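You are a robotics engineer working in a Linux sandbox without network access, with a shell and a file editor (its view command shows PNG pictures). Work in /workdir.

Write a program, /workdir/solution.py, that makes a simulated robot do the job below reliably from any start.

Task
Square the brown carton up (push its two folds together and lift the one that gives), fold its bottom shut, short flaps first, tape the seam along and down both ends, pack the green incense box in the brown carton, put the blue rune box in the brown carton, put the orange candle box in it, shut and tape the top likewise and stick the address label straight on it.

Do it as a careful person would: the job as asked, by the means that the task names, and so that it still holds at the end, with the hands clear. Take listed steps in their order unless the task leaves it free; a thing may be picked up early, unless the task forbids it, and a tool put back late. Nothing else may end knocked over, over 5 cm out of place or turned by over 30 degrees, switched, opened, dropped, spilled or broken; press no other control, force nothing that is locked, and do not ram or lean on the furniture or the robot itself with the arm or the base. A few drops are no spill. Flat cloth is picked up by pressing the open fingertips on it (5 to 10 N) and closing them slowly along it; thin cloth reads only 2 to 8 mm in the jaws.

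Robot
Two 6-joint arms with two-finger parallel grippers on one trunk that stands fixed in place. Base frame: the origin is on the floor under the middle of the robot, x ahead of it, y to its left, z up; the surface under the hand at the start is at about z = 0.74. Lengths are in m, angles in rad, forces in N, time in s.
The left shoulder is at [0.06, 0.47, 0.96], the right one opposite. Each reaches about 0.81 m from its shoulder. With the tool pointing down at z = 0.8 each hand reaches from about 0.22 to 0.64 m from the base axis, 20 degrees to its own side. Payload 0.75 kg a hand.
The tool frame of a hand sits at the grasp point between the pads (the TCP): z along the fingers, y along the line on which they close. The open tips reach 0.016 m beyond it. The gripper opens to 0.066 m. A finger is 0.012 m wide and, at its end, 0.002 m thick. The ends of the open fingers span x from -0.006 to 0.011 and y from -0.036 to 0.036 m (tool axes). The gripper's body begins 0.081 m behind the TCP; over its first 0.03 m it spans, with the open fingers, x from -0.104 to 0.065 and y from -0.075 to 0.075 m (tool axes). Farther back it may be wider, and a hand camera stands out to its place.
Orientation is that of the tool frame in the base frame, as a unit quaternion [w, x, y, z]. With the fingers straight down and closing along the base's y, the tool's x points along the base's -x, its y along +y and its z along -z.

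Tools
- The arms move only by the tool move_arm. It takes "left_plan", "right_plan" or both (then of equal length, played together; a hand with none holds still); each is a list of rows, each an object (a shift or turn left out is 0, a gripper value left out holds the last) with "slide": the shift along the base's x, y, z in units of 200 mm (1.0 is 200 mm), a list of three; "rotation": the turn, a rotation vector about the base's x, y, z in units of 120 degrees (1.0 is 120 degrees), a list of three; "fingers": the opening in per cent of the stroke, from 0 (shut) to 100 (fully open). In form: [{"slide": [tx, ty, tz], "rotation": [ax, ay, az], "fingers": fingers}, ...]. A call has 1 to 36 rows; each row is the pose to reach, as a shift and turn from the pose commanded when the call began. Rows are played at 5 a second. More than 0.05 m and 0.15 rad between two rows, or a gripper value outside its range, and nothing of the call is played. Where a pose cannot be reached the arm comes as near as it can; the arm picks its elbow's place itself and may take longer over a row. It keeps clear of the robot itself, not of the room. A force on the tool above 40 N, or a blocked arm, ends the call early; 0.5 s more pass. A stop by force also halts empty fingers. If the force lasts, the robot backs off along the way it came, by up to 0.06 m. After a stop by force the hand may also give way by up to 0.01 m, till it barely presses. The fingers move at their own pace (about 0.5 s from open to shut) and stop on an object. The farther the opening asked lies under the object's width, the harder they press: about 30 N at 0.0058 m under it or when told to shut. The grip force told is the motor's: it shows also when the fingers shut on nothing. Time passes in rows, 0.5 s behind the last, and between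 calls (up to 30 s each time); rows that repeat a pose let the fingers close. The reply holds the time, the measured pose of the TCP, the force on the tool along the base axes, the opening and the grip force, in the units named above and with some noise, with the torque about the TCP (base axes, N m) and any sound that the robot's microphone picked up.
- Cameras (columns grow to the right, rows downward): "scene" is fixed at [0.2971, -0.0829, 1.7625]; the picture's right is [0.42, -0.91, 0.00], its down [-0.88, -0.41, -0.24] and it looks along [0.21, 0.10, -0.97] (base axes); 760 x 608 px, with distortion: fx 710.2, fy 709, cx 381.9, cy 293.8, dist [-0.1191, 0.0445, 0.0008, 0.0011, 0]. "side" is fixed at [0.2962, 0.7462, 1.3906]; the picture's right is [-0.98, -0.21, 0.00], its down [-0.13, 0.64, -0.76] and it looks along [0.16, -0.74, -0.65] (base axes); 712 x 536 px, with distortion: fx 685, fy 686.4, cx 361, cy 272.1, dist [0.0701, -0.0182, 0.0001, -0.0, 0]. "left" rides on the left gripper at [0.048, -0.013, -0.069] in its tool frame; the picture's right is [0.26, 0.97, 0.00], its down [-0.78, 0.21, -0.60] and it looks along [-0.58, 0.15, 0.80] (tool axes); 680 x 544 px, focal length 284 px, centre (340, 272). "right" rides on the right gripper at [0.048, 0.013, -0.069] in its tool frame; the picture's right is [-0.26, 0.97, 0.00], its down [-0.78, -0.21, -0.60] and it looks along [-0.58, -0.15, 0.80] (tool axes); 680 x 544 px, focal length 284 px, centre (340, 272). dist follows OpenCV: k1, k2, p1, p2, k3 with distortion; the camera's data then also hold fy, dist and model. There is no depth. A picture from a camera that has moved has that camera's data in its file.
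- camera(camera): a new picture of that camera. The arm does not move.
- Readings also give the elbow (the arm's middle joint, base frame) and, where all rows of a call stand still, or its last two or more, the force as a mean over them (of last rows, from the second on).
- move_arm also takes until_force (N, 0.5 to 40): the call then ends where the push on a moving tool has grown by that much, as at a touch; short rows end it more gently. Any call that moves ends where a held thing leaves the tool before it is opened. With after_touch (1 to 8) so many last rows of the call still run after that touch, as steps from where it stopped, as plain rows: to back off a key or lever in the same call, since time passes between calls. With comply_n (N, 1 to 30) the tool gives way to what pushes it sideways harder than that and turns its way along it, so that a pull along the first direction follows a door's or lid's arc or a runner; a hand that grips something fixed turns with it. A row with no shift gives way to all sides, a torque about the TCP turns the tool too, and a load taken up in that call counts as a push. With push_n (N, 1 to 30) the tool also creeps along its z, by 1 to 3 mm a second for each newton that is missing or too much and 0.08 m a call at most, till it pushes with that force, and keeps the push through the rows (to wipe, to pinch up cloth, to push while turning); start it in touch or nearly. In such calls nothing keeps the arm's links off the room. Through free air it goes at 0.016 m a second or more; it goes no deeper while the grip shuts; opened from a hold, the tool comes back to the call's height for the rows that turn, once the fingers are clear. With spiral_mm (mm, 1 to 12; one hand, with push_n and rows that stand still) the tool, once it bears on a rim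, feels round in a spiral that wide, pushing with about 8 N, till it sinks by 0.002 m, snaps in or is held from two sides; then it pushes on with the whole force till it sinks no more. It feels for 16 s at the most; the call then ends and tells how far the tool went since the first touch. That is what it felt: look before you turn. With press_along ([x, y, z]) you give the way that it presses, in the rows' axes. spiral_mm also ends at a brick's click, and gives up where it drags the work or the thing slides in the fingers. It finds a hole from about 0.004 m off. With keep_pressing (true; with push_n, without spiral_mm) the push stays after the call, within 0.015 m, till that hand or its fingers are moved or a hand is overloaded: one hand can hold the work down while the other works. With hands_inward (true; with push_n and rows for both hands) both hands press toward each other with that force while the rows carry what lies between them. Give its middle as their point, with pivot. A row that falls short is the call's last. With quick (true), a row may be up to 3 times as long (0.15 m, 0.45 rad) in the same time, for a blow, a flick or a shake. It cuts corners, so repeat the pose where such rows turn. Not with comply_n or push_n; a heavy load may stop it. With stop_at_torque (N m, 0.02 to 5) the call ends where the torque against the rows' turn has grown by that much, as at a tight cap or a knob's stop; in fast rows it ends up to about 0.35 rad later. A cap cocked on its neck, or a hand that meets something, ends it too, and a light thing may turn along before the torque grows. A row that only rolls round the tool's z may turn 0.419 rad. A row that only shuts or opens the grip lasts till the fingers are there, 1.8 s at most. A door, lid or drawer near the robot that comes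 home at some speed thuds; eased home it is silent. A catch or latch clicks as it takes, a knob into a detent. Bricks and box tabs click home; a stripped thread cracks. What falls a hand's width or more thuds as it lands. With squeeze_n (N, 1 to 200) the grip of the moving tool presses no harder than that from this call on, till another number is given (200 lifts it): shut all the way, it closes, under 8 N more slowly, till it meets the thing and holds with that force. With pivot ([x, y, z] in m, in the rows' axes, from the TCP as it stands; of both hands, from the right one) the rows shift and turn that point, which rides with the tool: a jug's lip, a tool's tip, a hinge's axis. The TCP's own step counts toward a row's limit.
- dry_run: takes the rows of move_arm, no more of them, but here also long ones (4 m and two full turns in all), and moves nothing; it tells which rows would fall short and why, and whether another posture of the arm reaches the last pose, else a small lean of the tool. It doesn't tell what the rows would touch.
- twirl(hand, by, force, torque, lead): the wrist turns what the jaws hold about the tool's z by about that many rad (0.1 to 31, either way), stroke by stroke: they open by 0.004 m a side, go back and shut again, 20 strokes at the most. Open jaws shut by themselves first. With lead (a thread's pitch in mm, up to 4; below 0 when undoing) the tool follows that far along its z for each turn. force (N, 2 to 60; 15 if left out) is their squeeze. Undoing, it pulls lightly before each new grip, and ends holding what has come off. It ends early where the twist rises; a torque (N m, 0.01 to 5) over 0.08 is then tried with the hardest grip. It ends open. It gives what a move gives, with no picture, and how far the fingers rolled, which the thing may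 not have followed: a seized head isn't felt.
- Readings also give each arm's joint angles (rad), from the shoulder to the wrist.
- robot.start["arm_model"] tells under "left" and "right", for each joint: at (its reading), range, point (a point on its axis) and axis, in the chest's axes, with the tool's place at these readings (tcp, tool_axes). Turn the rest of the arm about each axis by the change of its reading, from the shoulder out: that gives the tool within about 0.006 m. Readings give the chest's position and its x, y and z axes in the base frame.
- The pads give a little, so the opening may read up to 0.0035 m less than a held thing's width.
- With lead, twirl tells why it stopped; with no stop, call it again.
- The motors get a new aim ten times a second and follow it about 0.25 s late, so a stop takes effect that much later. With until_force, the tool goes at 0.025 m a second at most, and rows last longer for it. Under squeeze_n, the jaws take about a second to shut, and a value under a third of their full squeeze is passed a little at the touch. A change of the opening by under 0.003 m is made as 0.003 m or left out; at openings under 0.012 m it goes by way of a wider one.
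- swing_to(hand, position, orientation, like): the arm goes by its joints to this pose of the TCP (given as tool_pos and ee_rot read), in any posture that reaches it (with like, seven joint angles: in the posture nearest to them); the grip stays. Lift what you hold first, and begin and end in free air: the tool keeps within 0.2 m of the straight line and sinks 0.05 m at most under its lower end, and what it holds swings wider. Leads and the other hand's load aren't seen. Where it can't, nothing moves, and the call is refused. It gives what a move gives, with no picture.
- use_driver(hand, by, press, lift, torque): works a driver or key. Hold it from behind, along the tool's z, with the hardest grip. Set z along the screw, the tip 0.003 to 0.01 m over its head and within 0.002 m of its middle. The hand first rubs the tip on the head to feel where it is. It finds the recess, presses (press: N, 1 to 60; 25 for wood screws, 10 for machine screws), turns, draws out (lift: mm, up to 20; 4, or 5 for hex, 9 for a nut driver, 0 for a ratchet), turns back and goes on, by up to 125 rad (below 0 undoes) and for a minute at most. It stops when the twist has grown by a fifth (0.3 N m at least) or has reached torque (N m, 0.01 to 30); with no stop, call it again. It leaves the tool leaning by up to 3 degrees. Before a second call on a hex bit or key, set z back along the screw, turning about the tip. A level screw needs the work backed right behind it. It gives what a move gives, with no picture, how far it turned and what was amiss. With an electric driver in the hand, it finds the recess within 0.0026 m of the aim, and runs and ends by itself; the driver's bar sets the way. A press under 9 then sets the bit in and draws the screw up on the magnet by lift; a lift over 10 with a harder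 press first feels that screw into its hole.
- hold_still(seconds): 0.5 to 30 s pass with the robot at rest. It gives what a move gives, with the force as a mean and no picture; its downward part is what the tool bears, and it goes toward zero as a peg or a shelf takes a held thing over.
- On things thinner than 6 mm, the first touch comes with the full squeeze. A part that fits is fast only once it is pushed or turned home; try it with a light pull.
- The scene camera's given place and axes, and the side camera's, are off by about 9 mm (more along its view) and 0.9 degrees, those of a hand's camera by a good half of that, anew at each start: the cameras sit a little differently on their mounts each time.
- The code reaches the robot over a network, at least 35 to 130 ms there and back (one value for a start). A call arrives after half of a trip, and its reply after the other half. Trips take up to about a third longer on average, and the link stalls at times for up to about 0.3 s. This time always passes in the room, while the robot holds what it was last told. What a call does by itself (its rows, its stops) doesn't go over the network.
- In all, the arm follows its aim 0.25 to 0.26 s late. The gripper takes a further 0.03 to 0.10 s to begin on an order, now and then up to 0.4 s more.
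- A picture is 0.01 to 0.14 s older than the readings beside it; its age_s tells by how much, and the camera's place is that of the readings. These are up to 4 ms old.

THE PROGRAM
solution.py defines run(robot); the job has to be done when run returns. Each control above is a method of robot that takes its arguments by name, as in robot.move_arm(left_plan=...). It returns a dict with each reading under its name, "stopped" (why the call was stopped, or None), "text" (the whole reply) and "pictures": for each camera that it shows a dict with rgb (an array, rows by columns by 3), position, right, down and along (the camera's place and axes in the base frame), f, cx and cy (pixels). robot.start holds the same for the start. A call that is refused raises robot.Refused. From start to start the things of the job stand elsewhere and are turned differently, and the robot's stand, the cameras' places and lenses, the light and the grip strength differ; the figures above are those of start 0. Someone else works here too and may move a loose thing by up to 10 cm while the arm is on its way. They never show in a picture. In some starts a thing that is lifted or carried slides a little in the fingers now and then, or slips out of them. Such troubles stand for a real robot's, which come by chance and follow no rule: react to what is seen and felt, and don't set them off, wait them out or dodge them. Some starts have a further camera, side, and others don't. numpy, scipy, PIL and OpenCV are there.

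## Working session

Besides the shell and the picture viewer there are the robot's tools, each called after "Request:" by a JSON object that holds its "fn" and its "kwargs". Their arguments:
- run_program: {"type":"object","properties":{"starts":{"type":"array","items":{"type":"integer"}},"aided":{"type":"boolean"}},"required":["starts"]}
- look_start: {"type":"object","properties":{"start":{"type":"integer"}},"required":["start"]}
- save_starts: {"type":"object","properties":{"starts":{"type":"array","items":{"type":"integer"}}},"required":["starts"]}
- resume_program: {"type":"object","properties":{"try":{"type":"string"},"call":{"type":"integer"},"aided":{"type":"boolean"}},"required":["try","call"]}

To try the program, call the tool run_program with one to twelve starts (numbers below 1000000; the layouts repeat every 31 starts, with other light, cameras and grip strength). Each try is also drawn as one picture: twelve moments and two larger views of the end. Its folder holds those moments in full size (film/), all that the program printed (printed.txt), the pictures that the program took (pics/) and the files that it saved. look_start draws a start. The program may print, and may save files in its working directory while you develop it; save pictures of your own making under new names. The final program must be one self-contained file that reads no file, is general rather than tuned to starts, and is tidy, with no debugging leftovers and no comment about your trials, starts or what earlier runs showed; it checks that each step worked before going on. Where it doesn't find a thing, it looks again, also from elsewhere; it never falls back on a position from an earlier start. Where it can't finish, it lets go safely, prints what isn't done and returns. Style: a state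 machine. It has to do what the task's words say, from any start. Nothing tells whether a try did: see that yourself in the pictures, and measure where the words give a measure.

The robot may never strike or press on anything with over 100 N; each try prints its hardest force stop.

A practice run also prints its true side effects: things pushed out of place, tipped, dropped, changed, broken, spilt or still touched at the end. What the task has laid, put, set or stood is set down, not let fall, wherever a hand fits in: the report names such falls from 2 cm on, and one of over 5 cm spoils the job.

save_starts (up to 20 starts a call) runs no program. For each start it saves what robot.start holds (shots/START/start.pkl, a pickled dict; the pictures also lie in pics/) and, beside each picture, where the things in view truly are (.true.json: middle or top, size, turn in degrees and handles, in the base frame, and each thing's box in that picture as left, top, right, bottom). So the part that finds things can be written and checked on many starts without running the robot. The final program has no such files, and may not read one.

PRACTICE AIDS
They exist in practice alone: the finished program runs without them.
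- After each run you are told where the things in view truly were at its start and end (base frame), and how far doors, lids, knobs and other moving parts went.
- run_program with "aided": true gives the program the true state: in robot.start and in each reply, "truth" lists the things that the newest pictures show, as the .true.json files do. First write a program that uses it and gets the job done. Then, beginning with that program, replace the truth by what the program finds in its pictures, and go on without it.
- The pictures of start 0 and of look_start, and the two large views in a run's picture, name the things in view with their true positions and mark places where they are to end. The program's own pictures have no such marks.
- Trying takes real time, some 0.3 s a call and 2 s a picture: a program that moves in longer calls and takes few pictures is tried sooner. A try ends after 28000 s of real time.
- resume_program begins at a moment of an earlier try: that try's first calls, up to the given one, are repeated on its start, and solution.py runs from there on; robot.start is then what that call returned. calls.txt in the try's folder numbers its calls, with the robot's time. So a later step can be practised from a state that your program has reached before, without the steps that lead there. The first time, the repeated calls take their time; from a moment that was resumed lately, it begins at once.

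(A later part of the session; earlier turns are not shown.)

```bash
cd /workdir; cat p/f_cell.py
```

```text
# ------------------------------------------------------------------ the workplace

REST = vec(1.1, -0.45, 2.2, 0, 1.1, 0)
STUDIES = ((-10, 30, 0), (-20, 0, 0), (-50, 0, 0), (-50, 10, 90), (-50, 30, 0), (-50, 10, -90), (-80, 35, 0), (-90, 0, 0))
SURE = 0.6              # from this agreement on a thing counts as seen


def around(*axes):
    """All combinations of these values; the first of each axis is the one liked best."""
    return list(itertools.product(*axes))


def strays(best, weights):
    """A cost for options that grows with their distance from the best one."""
    return lambda *option: float(np.abs(np.subtract(option, best)) @ weights)


class Cell(Body):
    """The robot among its things: it finds them, keeps track of them and moves between them."""

    def __init__(self, robot):
        super().__init__(robot)
        self.carton, self.gun, self.feeder, self.leaflet = Carton(), make_gun(), make_feeder(), make_leaflet()
        self.boxes, self.label = [Box(name) for name in BOXES], make_label()
        self.trays = [make_tray("order board", 0.19, 0.26), make_tray("tape gun board", 0.27, 0.34)]
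        self.things = []                # those that stand at a known place
        self.edge = 0.2                 # of the table, towards the robot

    # -------------------------------------------------------------- getting about

    @property
    def table(self):
        return Solid((self.edge + 0.5, 0, TABLE - 0.05), (1, 3, 0.1))

    def surroundings(self, *but):
        """What must not be touched, but for the table."""
        room = [Solid((-0.12, 0, 0.73), (0.6, 1.6, 0.2)), Solid((self.edge + 0.7, 0, 1.2), (0.2, 3, 1)),
                Solid((0.5, -0.86, 1.2), (2, 0.2, 1))]
        return room + solids_of([thing for thing in self.things if thing not in but])

    def obstacles(self, *but):
        return [self.table] + self.surroundings(*but)

    def room_for(self, solid, places, *but):
        """How far the edges of a solid, taken to each of these places, stay from the surroundings."""
        points = np.vstack([place @ solid.pose @ solid.edges(0.02)[0] for place in places])
        return min(other.distance(points).min() for other in self.surroundings(*but))

    def travel(self, arm, posture, opening=None, detours=([],)):
        postures = route(arm, posture, self.obstacles(), self.other(arm).balls(), opening, detours)
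        self.pass_through(arm, postures, opening)

    def rest(self, *arms):
        for arm in arms or self.arms:
            if not arm.thing and np.abs(arm.goal - REST).max() > 0.01:
                self.travel(arm, REST)

    def room(self, arm, opening=0.0, touching=(), moving=(), other=None):
        """The clearance of postures, where fingertips may meet the table and some things, and others move along."""
        solids, touchable = self.surroundings(*touching, *moving), [self.table] + solids_of(touching)
        return lambda postures: clearance(arm.balls(postures, opening), solids, touchable, other)

    def plan(self, arm, make, options, cost=None, least=0.002, enough=0.015, bends=(1, -1), **around_it):
        way = best_way(arm, make, options, self.room(arm, **around_it), cost, least, enough, bends)
        if way is None:
            raise NoWay(f"the {arm.hand} arm has no way to do this")
        return way

    def plan_both(self, make, options, cost=None, **around_it):
        """Ways for the two arms that run together; make takes the arm first."""
        found, other = {}, None
        for arm in self.arms:
            found[arm] = self.plan(arm, partial(make, arm), options, cost, other=other, **around_it)
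            other = arm.balls(found[arm].postures, around_it.get("opening", 0.0))
        return found

    def approach(self, ways, opening):
        """Take arms to the starts of their ways."""
        for arm, way in ways.items():
            self.travel(arm, way.postures[0], opening)
        self.settle(*ways)

    def come_to(self, thing, ways, opening):
        """Approach a thing, make sure that it is still there and give each arm's steps for where exactly it is."""
        self.approach(ways, opening)
        self.confirm(thing, *(() if thing is self.carton else ways))
        return {arm: way.anew() for arm, way in ways.items()}

    def withdraw(self, arm):
        """Draw the fingers back from whatever they are at, as far as the arm can follow."""
        here, solids = Step(arm.aim), self.obstacles()
        for back, up in ((0.05, 0.04), (0.06, 0), (0.03, 0.02), (0, 0.05)):
            end = here.backed(back).moved(Z * up)
            postures = arm.ik([step.pose for step in filled([here, end], [6])], np.sign(arm.goal[4]))
            room = clearance(arm.balls(postures), solids, (), self.other(arm).balls())
            if ease(np.vstack([arm.goal, postures])) > -0.1 and room[-1] >= min(room[0], 0.01):
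                return self.follow({arm: [end]}, 0.01)

    # -------------------------------------------------------------- looking

    def glance(self, arm, target, distance, heading, lean, roll=0):
        """A picture from a hand's camera with the target just over the fingers, taken from about these angles."""
        ahead = arm.camera.mount @ (Rx(rad(20)) @ Z * distance)

        def pose(turn, tilt, farther):
            axes = aim((heading + turn) * arm.side, lean + tilt, roll * arm.side)
            return [Step(Pose(target - axes @ ahead, axes)).backed(farther)]

        solids, other = self.obstacles(), self.other(arm).balls()
        way = best_way(arm, pose, around((0, -15, 15, -30, 30), (0, 10, -10, 20, 35), (0, 0.05)),
                       lambda postures: clearance(arm.balls(postures, STROKE), solids, (), other),
                       strays((0, 0, 0), (0.004, 0.006, 2)), least=0.02, enough=0.03)
        if way is None or arm.thing:
            return []
        self.travel(arm, way.postures[0], STROKE)
        return [self.picture(arm.camera)]

    def visit(self, arm, point, distance=0.26):
        """A picture of a place from the side of the arm's shoulder."""
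        towards = point - arm.shoulder
        return self.glance(arm, point, distance, deg(math.atan2(towards[1], towards[0])) * arm.side, 10)

    def arm_for(self, thing):
        return self.left if thing.centre[1] > 0 else self.right

    def track(self, thing, views, spread=ROUGHLY, reaches=(12, 6, 3, 2)):
        """Correct a thing's pose from where it is thought to be; tells how well the pictures then agree."""
        thing.put(thing.ground, spread)
        fit([thing], views, self.things, reaches)
        return agreement(thing, views, self.things)

    def search(self, thing, views, near, reach, yaws=None, refine=None):
        """Look for a thing by its colours within reach of a point; tells how well the best find agrees."""
        yaws = ramp(0, thing.symmetry, rad(8)) if yaws is None else yaws
        finds = []
        beneath = [] if thing is self.carton else self.trays + [self.carton] * (thing in self.boxes)
        others = [other for other in self.things if other not in beneath]
        for score, ground in candidates(thing, views[0], near, reach, yaws, solids_of(others, thing), self.edge):
            thing.put(ground)
            share = (refine or self.track)(thing, views)
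            finds.append((share + score, share * (score > 0.1), thing.ground, [g.value.copy() for g in thing.guesses()[1:]]))
        _, share, ground, values = max(finds, key=lambda find: find[0])
        thing.put(ground)
        for guess, value in zip(thing.guesses()[1:], values):
            guess.value = value
        return share

    def find(self, thing, view, near=(0.5, 0), reach=0.7, yaws=None):
        """Find a thing in the scene camera's view, else from the hands, and count it among the known ones."""
        found = self.search(thing, [view], near, reach, yaws) > SURE
        for x, y in around((0.5, 0.35, 0.65), (0.4, -0.45, 0.05, -0.65)):
            if not found and max(abs(x - near[0]), abs(y - near[1])) < reach + 0.2:
                views = self.visit(self.left if y > 0 else self.right, vec(x, y, TABLE), 0.36)
                found = bool(views) and self.search(thing, views, (x, y), 0.2, yaws) > SURE
        if not found:
            raise Trouble(f"the {thing.name} is not to be seen")
        if thing not in self.things:
            self.things.append(thing)

    def seat(self, thing):
        """Let a thing that has got to a new place rest on the table, unless a board may be under it."""
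        foot = vec(*thing.centre[:2], TABLE)
        if thing is not self.feeder and all(tray in self.things and tray.solids()[0].distance(foot) > 0.001
                                            for tray in self.trays):
            thing.put(flat_pose(*thing.ground.p[:2], thing.ground.yaw, TABLE - TRAY))

    def spot(self, thing):
        """Make sure where a thing is, from the scene camera and from a hand; gives the views."""
        def is_there(view):
            return thing in self.things and agreement(thing, [view], self.things, reach=5) > SURE

        view = self.picture(self.scene)
        if not is_there(view):
            self.rest()
            view = self.picture(self.scene)
        if not is_there(view):
            self.find(thing, view)
            self.seat(thing)
        views = self.visit(self.arm_for(thing), thing.centre) or [view]
        if self.track(thing, views, CLOSELY, (8, 4, 2)) < SURE * 0.7:
            raise Trouble(f"the {thing.name} is not where it was")
        return views

    def confirm(self, thing, *arms):
        """A last look before touching a thing: follow it by millimetres, but give up if it has been moved.

        It is taken from these arms' hands, else from the scene camera and both hands.
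        """
        views = [self.picture(camera) for camera in [arm.camera for arm in arms] or [self.scene] + [arm.camera for arm in self.arms]]
        before, centre = thing.ground, thing.centre
        share = self.track(thing, views, CLOSELY, (8, 4, 2))
        here, moved = thing.ground, share < SURE * 0.7 or norm(thing.centre - centre) > 0.012
        if not moved and (arms or share < 0.7):
            elsewhere = self.search(thing, views, centre, 0.11, here.yaw + np.radians(np.r_[-24:25:8]))
            moved = elsewhere > share + 0.05 and norm(thing.centre - centre) > 0.018
        thing.put(before if moved else here)
        if moved:
            raise Trouble(f"the {thing.name} is not where it was")

    def orient_flat_carton(self, view):
        """Lying flat it has the same outline either way round; the slots between its flaps tell which it is."""
        carton, depths = self.carton, []
        grounds = [carton.ground, carton.ground @ flat_pose(-WIDTH, 0, math.pi)]
        across = np.array([[(LENGTH / 2 - WIDTH + x, y, TABLE + 0.011) for y in np.r_[-0.115:-0.06:8j, 0.06:0.115:8j]]
                           for x in np.r_[-0.012:0.012:25j]])
        for ground in grounds:
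            light = View.sample(view.light, view.project(ground @ across)).mean(1)
            depths.append(light.min() / np.median(light))
        carton.put(grounds[int(np.argmin(depths))])

    def survey(self):
        """Find everything, and learn from many views of it how the arms and cameras are off."""
        self.things = []
        view = self.picture(self.scene)
        self.edge = table_edge(view)
        if self.search(self.leaflet, [view], (self.edge + 0.47, 0), 0.15, np.radians(np.r_[-36:37:6])) > SURE / 2:
            self.things.append(self.leaflet)
        for thing in self.boxes + [self.feeder, self.gun]:
            self.find(thing, view)
        for tray, thing in zip(self.trays, (self.feeder, self.gun)):
            if self.search(tray, [view], thing.centre, 0.13) > SURE / 2:
                self.things.append(tray)
        self.find(self.carton, view, (0.45, 0), 0.25)
        self.orient_flat_carton(view)

        marks, tours = [self.carton, self.feeder] + self.boxes, []
        for arm in self.arms:
            tour = [v for angles in STUDIES for v in self.glance(arm, self.carton.centre + Y * arm.side * 0.05, 0.29, *angles)]
            tour += [v for thing in marks[1:] + [self.gun] if self.arm_for(thing) is arm for v in self.visit(arm, thing.centre)]
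            tours.append(tour)
            self.rest(arm)
        later = self.picture(self.scene)
        for thing in marks + [self.gun]:
            if agreement(thing, [later], self.things) < agreement(thing, [view], self.things) - 0.25:
                raise Trouble(f"the {thing.name} has been moved")
        self.calibrate([view], tours, marks)

    def calibrate(self, views, tours, marks):
        for tour in tours:
            for count, reaches in ((1, (45, 30, 18, 10, 6)), (2, (15, 8)), (4, (15, 8, 5)), (len(tour), (12, 6))):
                fit(marks, views + tour[:count], self.things, reaches, calibrate=True)
            views = views + tour
        fit([thing for thing in self.things if thing not in marks], views, self.things, (30, 15, 6))
        fit(self.things, views, self.things, (8, 4, 2.5, 2), calibrate=True)
        self.edge = table_edge(views[0])
        if min(np.median([agreement(self.carton, [view], self.things) for view in tour]) for tour in tours) < SURE:
            for guess in {guess for view in views for guess in view.guesses()}:
                guess.value[:] = 0
            raise Trouble("the hands' pictures do not fit together")

    # -------------------------------------------------------------- the carton

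    def scan(self, views, index, values, parts):
        """Set one of the carton's angles to the value at which the edges of these parts show best."""
        form = self.carton.form

        def score(value):
            form.value[index] = value
            return showing(self.carton, views, self.things, parts) - 4 * abs(value - form.expected[index]) / form.spread[index]

        form.value[index] = max(values, key=score)

    def read_carton(self, carton, views):
        """Fit the carton's pose and those of its angles that are in doubt."""
        form = carton.form
        form.value = form.expected.copy()
        self.track(carton, views, ROUGHLY, (24, 14, 8))
        for index in np.flatnonzero(form.spread > 5):
            values = np.arange(-96, 131, 4.0) if index else np.arange(2, 111, 4.0)
            values = values[np.abs(values - form.expected[index]) <= 3 * form.spread[index]]
            self.scan(views, index, values, [3 + index] if index else None)
        return self.track(carton, views, ROUGHLY, (8, 5, 3, 2))

    def look_round(self):
        """Pictures of the carton from above and from both sides."""
        views = [view for arm in self.arms for view in self.glance(arm, self.carton.middle.p + Z * 0.03, 0.38, -75, 38)]
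        return [self.picture(self.scene)] + views

    def locate(self, views, **angles):
        """Find the carton in pictures, of its angles these being in doubt; tells how well the pictures then agree."""
        carton = self.carton
        carton.expect(**angles)
        expected, ground = carton.guise, carton.ground
        share = self.read_carton(carton, views)
        if share < 0.72:
            kept = carton.ground, carton.form.value.copy()
            carton.form.value = carton.form.expected.copy()
            carton.put(ground)
            yaws = ground.yaw + np.radians(np.r_[-80:81:8])
            found = self.search(carton, views, carton.centre, 0.16, yaws, self.read_carton)
            if found < share:
                carton.put(kept[0])
                carton.form.value = kept[1]
            share = max(share, found)
        if share < SURE:
            carton.guise, carton.form.value = expected, carton.form.expected.copy()
        carton.expect()
        return share

    def watch(self, **angles):
        """Look at the carton after working on it."""
        views = self.look_round()
        if self.locate(views, **angles) < SURE:
            raise Trouble("the carton is not as expected")
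        return views

    def reread(self, guises):
        """Look at the carton when it may be in any of these guises, or near to one."""
        carton, views, finds = self.carton, self.look_round(), []
        for guise in guises:
            carton.guise = guise
            finds.append((self.locate(views, **carton.doubts()), carton.guise))
        share, carton.guise = max(finds, key=lambda find: find[0])
        if share < SURE:
            raise Trouble("the carton is not to be made out")
        if carton.skew < 10:
            self.orient_flat_carton(views[0])
```

```bash
cd /workdir; cat p/g_carton.py
```

```text
# ------------------------------------------------------------------ handling the carton

DRIFTS = (0.06, 0.1)            # the carton may be slid this far to the right while it is squared
SHEARED = 120                   # from this angle between them the walls spring back to square
LONG_FLAP = {"left": "far", "right": "near"}        # which hand works on which
FLAT_MIDDLE = Pose(-X * WIDTH / 2)


def squaring(arm, ground, slide, level=0.0, begun=0.0):
    """One hand's steps to square the flat carton, in stages. The left holds its fold down, the right lifts the other.

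    The walls are taken well past square, as they spring back. The level is that of the table for this hand.
    """
    table = ground.moved(Z * (TABLE + level))

    def at(skew, force=0.0, ease_off=0.0):
        swing, rock = rad(min(skew, 88)), rad(max(skew - 88, 0))
        drift = -X * (slide * (1 - math.cos(swing)) + ease_off)
        right = vec(-LENGTH / 2 - WIDTH * math.cos(swing), 0, WIDTH * math.sin(swing))
        left = vec(LENGTH * (math.cos(rock) - 0.5), 0, LENGTH * math.sin(rock))
        push = unit(left - right) * force * (skew > begun - 8)
        if arm.side < 0:
            lean = np.interp(skew, (100, 135), (18, 30))
            return touch(table, right + drift + Z * (0.0028 + ease_off * 0.3), aim(0, lean), FORE_CORNER, push)
        lean, down = np.interp(skew, (35, 88), (16, 46)), np.interp(skew, (10, 40, 80, 85), (3, 1.5, 1.5, 0))
        return touch(table, left + drift + Z * 0.0125 * math.sin(rad(lean)), aim(180, lean), FORE_CORNER,
                     -push * (1, 1, min(1, rock * 10)) - Z * down)

    def closing(*skews):
        return [at(skew, np.interp(skew, (2, 3, 6, 7.5, 24, 35, 50, 80, 130, 135), (8, 9, 13.5, 15, 15, 8, 4, 2, 2, 5)))
                for skew in np.r_[skews]]

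    out, first, last = ground.R @ X * arm.side, at(2), at(88, 0, 0.012)
    easing = [at(skew, np.interp(skew, (88, 105, 133, 135), (0, 0.5, 0.5, 3)), np.interp(skew, (88, 105), (0.012, 0)))
              for skew in np.r_[135:88:-2]]
    return {"beside": [first.moved(out * 0.01 + Z * 0.035), first.moved(out * 0.009)], "touch": [first],
            "press": closing(2, 3), "break": closing(slice(4, 7), slice(7.5, 25, 1.5), slice(26, 37, 2)),
            "swing": closing(slice(38, 135, 2), 135, 135) + easing,
            "leave": [last, last.moved(out * 0.02 + Z * 0.015), last.moved(out * 0.035 + Z * 0.07)]}


def hinge(name, angle):
    """A flap's frame on the carton's top: x along its crease, y out of its outer face, z to its free edge."""
    turn, half = {"near": (0, WIDTH), "left": (-90, LENGTH), "far": (180, WIDTH), "right": (90, LENGTH)}[name]
    return Pose(R=Rz(rad(turn))) @ Pose((0, (half + BOARD) / 2, HINGE[name] - HEIGHT / 2), Rx(rad(angle)))


def on_flap(top, name, angle, axes, force=0.0, along=0.0, up=0.058, face=1, at=TIP):
    """The step that presses a fingertip on the outer face (1) or the inner one (-1) of a flap at that angle."""
    flap = hinge(name, angle)
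    return touch(top, flap @ vec(along, face * BOARD / 2, up), axes, at, -flap.R[:, 1] * face * force)


def inward(arm):
    """The heading, on the carton, from an arm's side to its middle."""
    return 90 + 90 * arm.side


class CartonWork(Cell):
    """Squaring the carton, turning it about and folding its flaps."""

    def __init__(self, robot):
        super().__init__(robot)
        self.fold_bias = 0.0            # how much higher than usual the right hand takes its fold

    @property
    def footing(self):
        """The pose on the floor under the carton's middle."""
        return flat_pose(*self.carton.middle.p[:2], self.carton.ground.yaw)

    def merit_at(self, ground, plan, *arguments):
        """How well a plan would go with the carton at that place."""
        kept = self.carton.ground
        self.carton.put(ground)
        worth = merit(plan, *arguments)
        self.carton.put(kept)
        return worth

    def station(self, aside=0.0):
        """Where the carton stands for folding and packing."""
        return flat_pose(max(0.42, self.edge + 0.09), aside, rad(90))

    def depth(self):
        """How far ahead the middle of the lying carton should be."""
        return min(0.465, self.leaflet.ground.p[0] - 0.145) if self.leaflet in self.things else 0.465

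    def tilted(self, footing, angle, lift=0.0):
        """The carton's middle when it is rolled about its length by an angle, its lowest edge so far over the table."""
        height = HALF_WIDTH * abs(math.sin(angle)) + self.carton.foot * math.cos(angle)
        return footing @ Pose(Z * (TABLE + height + lift), Rx(angle))

    def rolling(self, start, end, angles, lift):
        """Frames of the carton's middle as it is lifted a little, taken to another footing and angle and set down."""
        middle = [self.tilted(start.toward(end, t), np.interp(t, (0, 1), angles), lift) for t in np.linspace(0, 1, 9)]
        return [self.tilted(start, angles[0])] + middle + [self.tilted(end, angles[1])]

    # -------------------------------------------------------------- flat

    def flat_room(self, grounds):
        """How far the flat carton's outline stays from everything else at these places."""
        rim = Solid(FLAT_MIDDLE.moved(Z * (TABLE + 0.005)), (LENGTH + WIDTH + BOARD, 2 * ON_FLAPS, 0))
        return self.room_for(rim, grounds, self.carton)

    def squaring_ways(self, drift):
        def make(arm):
            stages = squaring(arm, self.carton.ground, drift)
            return [step for steps in stages.values() for step in steps[:-1:8] + steps[-1:]]

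        return self.plan_both(make, [()], moving=[self.carton])

    def squaring_merit(self, ground, drift):
        """How well the carton can be squared from there, and then stood up."""
        squared = ground @ Pose(X * (WIDTH / 2 * math.cos(rad(self.carton.skew)) - drift - 0.015))
        worth = min((self.flat_room([ground]) + 0.008) / 0.015, (ground.p[0] - self.edge) / 0.06)
        for place, *plan in ((ground, self.squaring_ways, drift), (squared, self.standing_ways)):
            worth = min(worth, self.merit_at(place, *plan)) if worth > 0 else worth
        return worth

    def berth(self):
        """A better place to square the carton than where it lies, if there is one and it is needed; else None."""
        def place(ahead, aside, turn):
            return flat_pose(self.depth() + ahead, aside, rad(90 + turn))

        ground = self.carton.ground
        here = max(self.squaring_merit(ground, drift) for drift in DRIFTS) if abs(wrap(ground.yaw - rad(90))) < rad(13) else -1
        if here > 0.6:
            return None
        options = around((0, -0.02, 0.02, -0.04), np.r_[-0.025:0.1:0.012], (0, 8, -8), DRIFTS)
        best, worth = best_of(options, lambda *option: self.squaring_merit(place(*option[:3]), option[3]),
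                              strays((0, 0.05, 0, DRIFTS[0]), (4, 1.5, 0.015, 1)))
        shift, turn = ground.gap(place(*best[:3]))
        return None if here > (0 if shift < 0.015 and turn < rad(3) else max(0, worth - 0.3)) else place(*best[:3])

    def line_up(self, end):
        """Slide the flat carton to another place under two fingertips."""
        carton = self.carton
        start, finish = carton.ground @ FLAT_MIDDLE, end @ FLAT_MIDDLE

        def slide(ahead, aside):
            return [start.toward(finish, t).moved(vec(ahead, aside, 0) * math.sin(math.pi * t)) for t in np.linspace(0, 1, 9)]

        middles = slide(*max(around((0, -0.025, 0.025, -0.05), (0, -0.025, 0.025)), key=lambda bulge: min(
            self.flat_room([middle @ FLAT_MIDDLE.inv() for middle in slide(*bulge)[2:]]), 0.008) - 0.05 * norm(bulge)))

        def make(arm, heading, lean):
            points = [middle @ vec(arm.side * 0.09, 0, TABLE + 0.012) for middle in middles]
            steps = [touch(Pose(), point, aim(heading * arm.side, lean), REAR_CORNER,
                           -Z * 7 + (point - before) / max(norm(point - before), 0.002) * 2.5)
                     for before, point in zip(points[:1] + points, points + points[-1:])]
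            return [steps[0].moved(Z * 0.03), steps[0].moved(0)] + steps + [steps[-1].moved(0), steps[-1].moved(Z * 0.03)]

        ways = self.plan_both(make, around((-60, -80, -40), (20, 30, 10)), touching=[carton])
        self.approach(ways, 0)
        self.confirm(carton)
        self.follow({arm: way.steps[1:] for arm, way in ways.items()}, 0.008)
        carton.put(end)
        self.watch()

    def square(self):
        """Push the folds together. Taken too low the right one does not give, taken too high the finger slips over it."""
        carton, left, right = self.carton, self.left, self.right
        drift = max(DRIFTS, key=partial(self.squaring_merit, carton.ground))
        self.approach(self.squaring_ways(drift), 0)
        self.confirm(carton)
        beside = {arm: squaring(arm, carton.ground, drift)["beside"][-1] for arm in self.arms}
        levels = self.feel(beside, TABLE, REAR_CORNER)
        levels[right] += self.fold_bias
        stages = {arm: squaring(arm, carton.ground, drift, levels[arm], carton.skew) for arm in self.arms}

        def stage(name, pace):
            """Tells how much farther apart than meant the fingertips then are."""
            self.follow({arm: stages[arm][name] for arm in self.arms}, pace)
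            return norm(left.pose @ FORE_CORNER - right.pose @ FORE_CORNER) - norm(left.aim @ FORE_CORNER - right.aim @ FORE_CORNER)

        self.follow({arm: stages[arm]["beside"][1:] for arm in self.arms})
        self.settle(right, within=0.0006)
        stage("touch", 0.003)
        gap = stage("press", 0.01)
        if gap > -0.012:
            gap = stage("break", 0.01)
        if abs(gap) > 0.012:
            self.fold_bias += math.copysign(0.0013, gap)
            if gap > 0:
                self.follow({arm: [Step(step.pose, step.force * 0.6, step.at).moved(0) for step in stages[arm]["break"][::-4]]
                             for arm in self.arms}, 0.01)
            self.follow({arm: stages[arm]["beside"][:1] for arm in self.arms}, 0.01)
            raise Trouble("the carton has stayed flat")
        carton.put(carton.ground @ Pose(-X * (drift + 0.005)))
        stage("swing", 0.01)
        stage("leave", 0.01)
        self.watch(skew=(80, 30))

    # -------------------------------------------------------------- turning

    def standing_ways(self):
        """Ways to carry the carton to its station by the short flaps. One that stands already is sheared there till it is true."""
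        carton = self.carton
        frames = self.rolling(self.footing, self.station(), (-math.pi / 2 * carton.lying, 0), 0.01)
        skews = np.interp(range(len(frames)), (1, 9), (90 if carton.lying else carton.skew, 90))
        places = list(zip(frames, skews))
        if not carton.lying:
            places[-1:-1] = [(frames[-2] @ Pose(R=Rz(rad(90 - skew))), skew) for skew in (100, 110, SHEARED, SHEARED, 105, 90)]

        def make(arm, lean, across, roll):
            end, splay = Pose(X * arm.side * LENGTH / 2), np.interp(range(len(places)), (1, 5), (carton.flap(arm.hand), -22))
            grip = Pose(R=Rz(rad(90 * arm.side))) @ Pose((0, across, 0.055), aim(90, lean, roll))
            steps = [Step(frame @ end @ Pose(Z * HEIGHT / 2, Rz(rad(skew - 90))) @ end.inv() @ hinge(arm.hand, angle) @ grip, Z * 0.4)
                     for (frame, skew), angle in zip(places, splay)]
            return [steps[0].backed(0.046)] + steps + [steps[-1].backed(0.045)]

        leans = (25, 15, 32, 38, 45) if carton.lying else (0, 15, -15)
        return self.plan_both(make, around(leans, (-0.015, 0, 0.015, 0.03), (180, 172, 188)),
                              strays((leans[0], -0.015 * carton.lying, 180), (0.004, 1, 0.008)), moving=[carton], opening=0.04)

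    def stand(self):
        """Take the carton by the short flaps of its open end and stand it with that end up."""
        carton = self.carton
        paths = self.come_to(carton, self.standing_ways(), 0.04)
        self.follow({arm: steps[1:2] for arm, steps in paths.items()}, 0.015)
        self.grip(self.arms, 0)
        if min(arm.width for arm in self.arms) < 0.001:
            raise Trouble("a hand has missed its flap")
        carton.stand()
        carton.put(self.station())
        carton.expect(skew=(90, 0))
        self.follow({arm: steps[2:-2] for arm, steps in paths.items()}, 0.012)
        self.settle(*self.arms)
        self.follow({arm: steps[-2:-1] for arm, steps in paths.items()}, 0.003)
        self.grip(self.arms, STROKE)
        self.follow({arm: steps[-1:] for arm, steps in paths.items()})
        self.watch(skew=(90, 0) if carton.bottom_shut else (85, 6), left=(-5, 12), right=(-5, 12), near=(0, 4), far=(0, 4))

    def swept_room(self, footings):
        """How far the foot of the standing carton stays from everything else at these places."""
        return self.room_for(Solid(Z * (TABLE + 0.005), (2 * HALF_LENGTH, 2 * HALF_WIDTH, 0)), footings, self.carton)

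    def turning_ways(self, end):
        """Ways to slide the standing carton to a footing with two opposite corners caught between the open fingers."""
        def footings():
            return [self.footing.toward(end, t) for t in np.linspace(0, 1, 7)]

        def make(arm, swivel, lean):
            corner, heading = vec(HALF_LENGTH, -HALF_WIDTH, 0) * arm.side, inward(arm) - 45
            point = corner + Rz(rad(heading - swivel)) @ X * STROKE / 2 + Z * (TABLE + self.carton.foot + 0.02)
            steps = [touch(footing, point, aim(heading + swivel, lean), FORE_CORNER, -unit(corner) * 2.5)
                     for footing in footings()]
            return ([steps[0].backed(0.04), steps[0].backed(0.004)] + steps
                    + [steps[-1], steps[-1].backed(0.004), steps[-1].backed(0.04)])

        if self.swept_room(footings()[2:]) < min(0.004, self.swept_room([self.footing])):
            raise Trouble("there is no room to turn the carton")
        return self.plan_both(make, around((0, 12, -12, 22, -22), (45, 35, 55, 27)), strays((0, 45), (0.003, 0.002)),
                              moving=[self.carton], opening=STROKE)

    def handle(self, paths):
        """Close in on the carton with both open hands and move it."""
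        self.follow({arm: steps[1:3] for arm, steps in paths.items()}, 0.006)
        self.follow({arm: steps[3:] for arm, steps in paths.items()}, 0.008)

    def turn(self, end):
        paths = self.come_to(self.carton, self.turning_ways(end), STROKE)
        self.carton.put(end)
        self.handle(paths)
        self.watch()

    def place_for(self, plan, options, place, cost):
        """None if the plan goes well where the carton stands, else the best place to turn it to first."""
        def value(*option):
            worth = self.merit_at(place(*option), plan)
            return min(worth, merit(self.turning_ways, place(*option)) + 0.3) if worth > 0 else worth

        here = merit(plan)
        if here > 0.6:
            return None
        best, worth = best_of(options, value, cost)
        return None if here > max(0, worth - 0.3) else place(*best)

    def tipping_ways(self, end):
        """Ways to lay the carton down, clamped by its end walls between the open fingertips, which stand nearly square to them."""
        def make(arm, azimuth, slant):
            axes = Rx(-rad(azimuth)) @ aim(inward(arm), 90 - slant)
            point = vec(arm.side * HALF_LENGTH, 0.03, min(0.01, 0.038 - 0.0345 * math.sin(rad(azimuth))))
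            frames = self.rolling(self.footing, end, (0, math.pi / 2), 0.012)
            steps = [touch(frame, point, axes, FORE_CORNER, -X * arm.side * 7) for frame in frames]
            first, last = frames[0].R @ X * arm.side, frames[-1].R @ X * arm.side
            return [steps[0].moved(first * 0.016), steps[0].moved(0)] + steps + [steps[-1].moved(0), steps[-1].moved(last * 0.016)]

        return self.plan_both(make, around((50, 65, 35, 80, 20), (12, 15, 8)), strays((50, 12), (0.002, 0.005)),
                              moving=[self.carton], opening=STROKE)

    def tipping_end(self):
        """The best place to lay the carton down from where it stands."""
        def place(ahead, aside):
            return flat_pose(self.depth() + ahead, aside, rad(90))

        best, _ = best_of(around((0, -0.02), (0, -0.025, 0.025, -0.05, 0.05, -0.075)),
                              lambda *option: merit(self.tipping_ways, place(*option)), strays(0, (8, 2)))
        return place(*best)

    def tipping_place(self):
        def plan():
            if abs(wrap(self.carton.ground.yaw - rad(90))) > rad(15):
                raise Trouble("the carton is turned the wrong way for tipping")
            return self.tipping_ways(self.tipping_end())

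        return self.place_for(plan, around((0, -0.03, 0.03, -0.06)), self.station, strays(0, [2]))

    def tip_over(self):
        """Lay the carton down with its taped end away from the robot."""
        carton, end = self.carton, self.tipping_end()
        paths = self.come_to(carton, self.tipping_ways(end), STROKE)
        carton.bottom_shut, carton.taped = True, False
        carton.lay()
        carton.put(end)
        carton.expect(**{name: (0, 0) for name in carton.FLAPS})
        self.handle(paths)
        self.watch(**{name: (0, 6) for name in carton.FLAPS})

    # -------------------------------------------------------------- flaps

    def sweep(self, make, options, cost, opening=0.0):
        """Work on the flaps with the fingertips of both hands."""
        ways = self.plan_both(make, options, cost, moving=[self.carton], opening=opening)
        self.follow({arm: steps[1:] for arm, steps in self.come_to(self.carton, ways, opening).items()}, 0.01)

    def spread(self, names):
        """Bend two flaps, one for each hand, so far outwards that they stay out of the way."""
        carton = self.carton

        def make(arm, turn, lean):
            name = names[self.arms.index(arm)]
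            start, axes = carton.flap(name), aim(inward(arm) + turn * arm.side, lean)
            steps = [on_flap(carton.top, name, angle, axes, np.interp(start - angle, (-4, 6, 62), (0, 1.5, 3.5)), face=-1)
                     for angle in np.linspace(start + 22, -90, 10)]
            steps += [on_flap(carton.top, name, angle, axes, face=-1) for angle in (-75, -55, -35)]
            return [steps[0].moved(Z * 0.04)] + steps + [steps[-1].moved(Z * 0.05)]

        leans = (40, 30, 50) if "near" in names else (5, 15, 0)
        self.sweep(make, around((0, 20, -20, 40), leans), strays((0, leans[0]), (0.002, 0.004)))
        self.watch(**{name: (-43, 15) for name in names})

    def pushing_in(self, flattest, course, back, arm, turn):
        """Steps that push an arm's short flap through a course of angles and shifts along the crease, then back off."""
        def at(angle, along=0.0, force=0.0):
            axes = aim(inward(arm) + turn * arm.side, np.interp(angle, (0, 45, 90, 120), (flattest, 45, 45, 39)))
            corner = FORE_CORNER + (REAR_CORNER - FORE_CORNER) * np.interp(angle, (30, 60), (0, 1))
            return on_flap(self.carton.top, arm.hand, angle, axes, force, along, 0.057, at=corner)

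        start = self.carton.flap(arm.hand)
        places = [(angle, 0.0) for angle in np.linspace(start - 18, course[0][0], 11)] + course[1:]
        return ([at(angle, along, np.interp(angle - start, (0, 10, 45), (0, 2.5, 5))) for angle, along in places]
                + [at(angle) for angle in back] + [at(back[-1]).moved(Z * 0.04)])

    def bend_short_flaps(self):
        """A carton without a bottom shears at a touch, so its short flaps are started squarely, with the fingers apart."""
        self.sweep(partial(self.pushing_in, 90, [(70, 0)], (60, 45, 30)), around((0, -4, 4)), strays(0, [0.025]), 0.045)
        self.watch(skew=(self.carton.skew, 4), left=(38, 20), right=(38, 20))

    def fold_short_flaps(self):
        """Press both short flaps in, well past level, as they spring back.

        While the carton can shear, they may catch on its walls; a wiggle lets them drop between these.
        """
        carton = self.carton
        wiggle = [] if carton.bottom_shut else [(97, 0.011)] * 3 + [(97, -0.011)] * 3 + [(100, 0)]
        self.sweep(partial(self.pushing_in, 45, [(97, 0)] + wiggle + [(110, 0), (124, 0)], (120, 100, 80, 60)),
                   around((0, 15, -15, 30)), strays(0, [0.004]))
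        self.watch(skew=(carton.skew, 0 if carton.bottom_shut else 2), left=(61, 20), right=(61, 20))

    def fold_long_flaps(self):
        """Bend the near flap over the short ones while the left hand holds these down, then the far one.

        Each is pinched by its end, as a push from the side would move the carton.
        """
        carton, left, right = self.carton, self.left, self.right
        leans = {}

        def pinch(arm, angle, down=0.0, lean=None):
            flap = carton.top @ hinge(LONG_FLAP[arm.hand], angle)
            pose = flap @ Pose((-0.085, 0, 0.05), aim(0, lean or leans[arm]))
            return Step(pose, -Z * down, pose.inv() @ flap @ (-X * 0.06))

        def pinching(arm, other=None):
            def make(lean):
                steps = [pinch(arm, angle, 0, lean) for angle in (carton.flap(LONG_FLAP[arm.hand]), 0, 35, 65, 38)]
                return [steps[0].backed(0.055)] + steps + [steps[-1].backed(0.06)]

            way = self.plan(arm, make, around((60, 50, 70, 40)), strays(60, [0.004]), moving=[carton], opening=0.04, other=other)
            leans[arm] = way.option[0]
            return way

        def take(arm, to):
            begun = carton.flap(LONG_FLAP[arm.hand])
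            self.follow({arm: [pinch(arm, begun)]}, 0.015)
            self.grip([arm], 0)
            if arm.width < 0.001:
                raise Trouble(f"the {arm.hand} hand has missed its flap")
            self.follow({arm: [pinch(arm, angle, 4) for angle in ramp(begun, to, 6)]})

        def holding(turn, tilt):
            def at(x, y, z, lean, force=0.0):
                step = touch(carton.top, vec(x, y, z), Rx(-rad(tilt)) @ aim(180 + turn, lean, 90), TIP + Y * 0.0345)
                return Step(step.pose, -Z * force)

            inside = min(-0.055, (hinge("right", carton.flap("right")) @ (Z * (FLAP - 0.009)))[0])
            return [at(inside, -0.008, 0.085, 38), at(inside, -0.008, 0.03, 36), at(-0.053, -0.008, -0.01, 22, 2),
                    at(-0.051, -0.016, 0.03, 22), at(-0.03, -0.022, 0.07, 24), at(0.02, -0.03, 0.13, 30)]

        hold = self.plan(left, holding, around((0, 6, 12), (0, 4, 8)), strays(0, (0.005, 0.006)), moving=[carton], opening=STROKE)
        self.approach({right: pinching(right)}, 0.04)
        holds = self.come_to(carton, {left: hold}, STROKE)[left]
        take(right, min(carton.flap("near"), 0) * 0.2)
        self.follow({left: holds[1:2]})
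        self.settle(left)
        self.follow({left: holds[2:3]}, 0.007)
        self.follow({right: [pinch(right, angle, 5) for angle in ramp(0, 50, 6)]})
        self.follow({left: holds[3:]}, 0.012)
        self.follow({right: [pinch(right, angle, 5) for angle in (55, 60, 65)]})
        carton.expect(skew=(90, 0), near=(65, 0), left=(87, 0), right=(87, 0))

        self.approach({left: pinching(left, right.balls())}, 0.04)
        take(left, 70)
        self.follow({arm: [pinch(arm, angle, 2) for angle in (55, 45, 38)] for arm in self.arms})
        self.grip(self.arms, 0.02)
        self.follow({arm: [pinch(arm, 38).backed(0.07)] for arm in self.arms})
        self.watch(near=(33, 25), far=(33, 25))

    def crease_long_flaps(self):
        """Press both long flaps level, so that they stay nearly shut; at the same time, lest the carton slide."""
        carton = self.carton

        def make(arm, turn, lean):
            def at(angle, force=0.0):
                return on_flap(carton.top, LONG_FLAP[arm.hand], angle, aim(inward(arm) + turn, lean), force, -0.023)

            start = carton.flap(LONG_FLAP[arm.hand])
            angles = np.r_[start - 22, start - 8, np.linspace(start + 2, 99, 8), 99]
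            return ([at(angle, np.interp(angle - start, (0, 8, 40), (0, 1, 4))) for angle in angles]
                    + [at(angle) for angle in (92, 75, 50, 28)])

        self.sweep(make, around((-15, -5, -25, 8, -40), (50, 40, 60)), strays((-15, 50), (0.003, 0.004)))
        self.watch(near=(45, 25), far=(45, 25))
```

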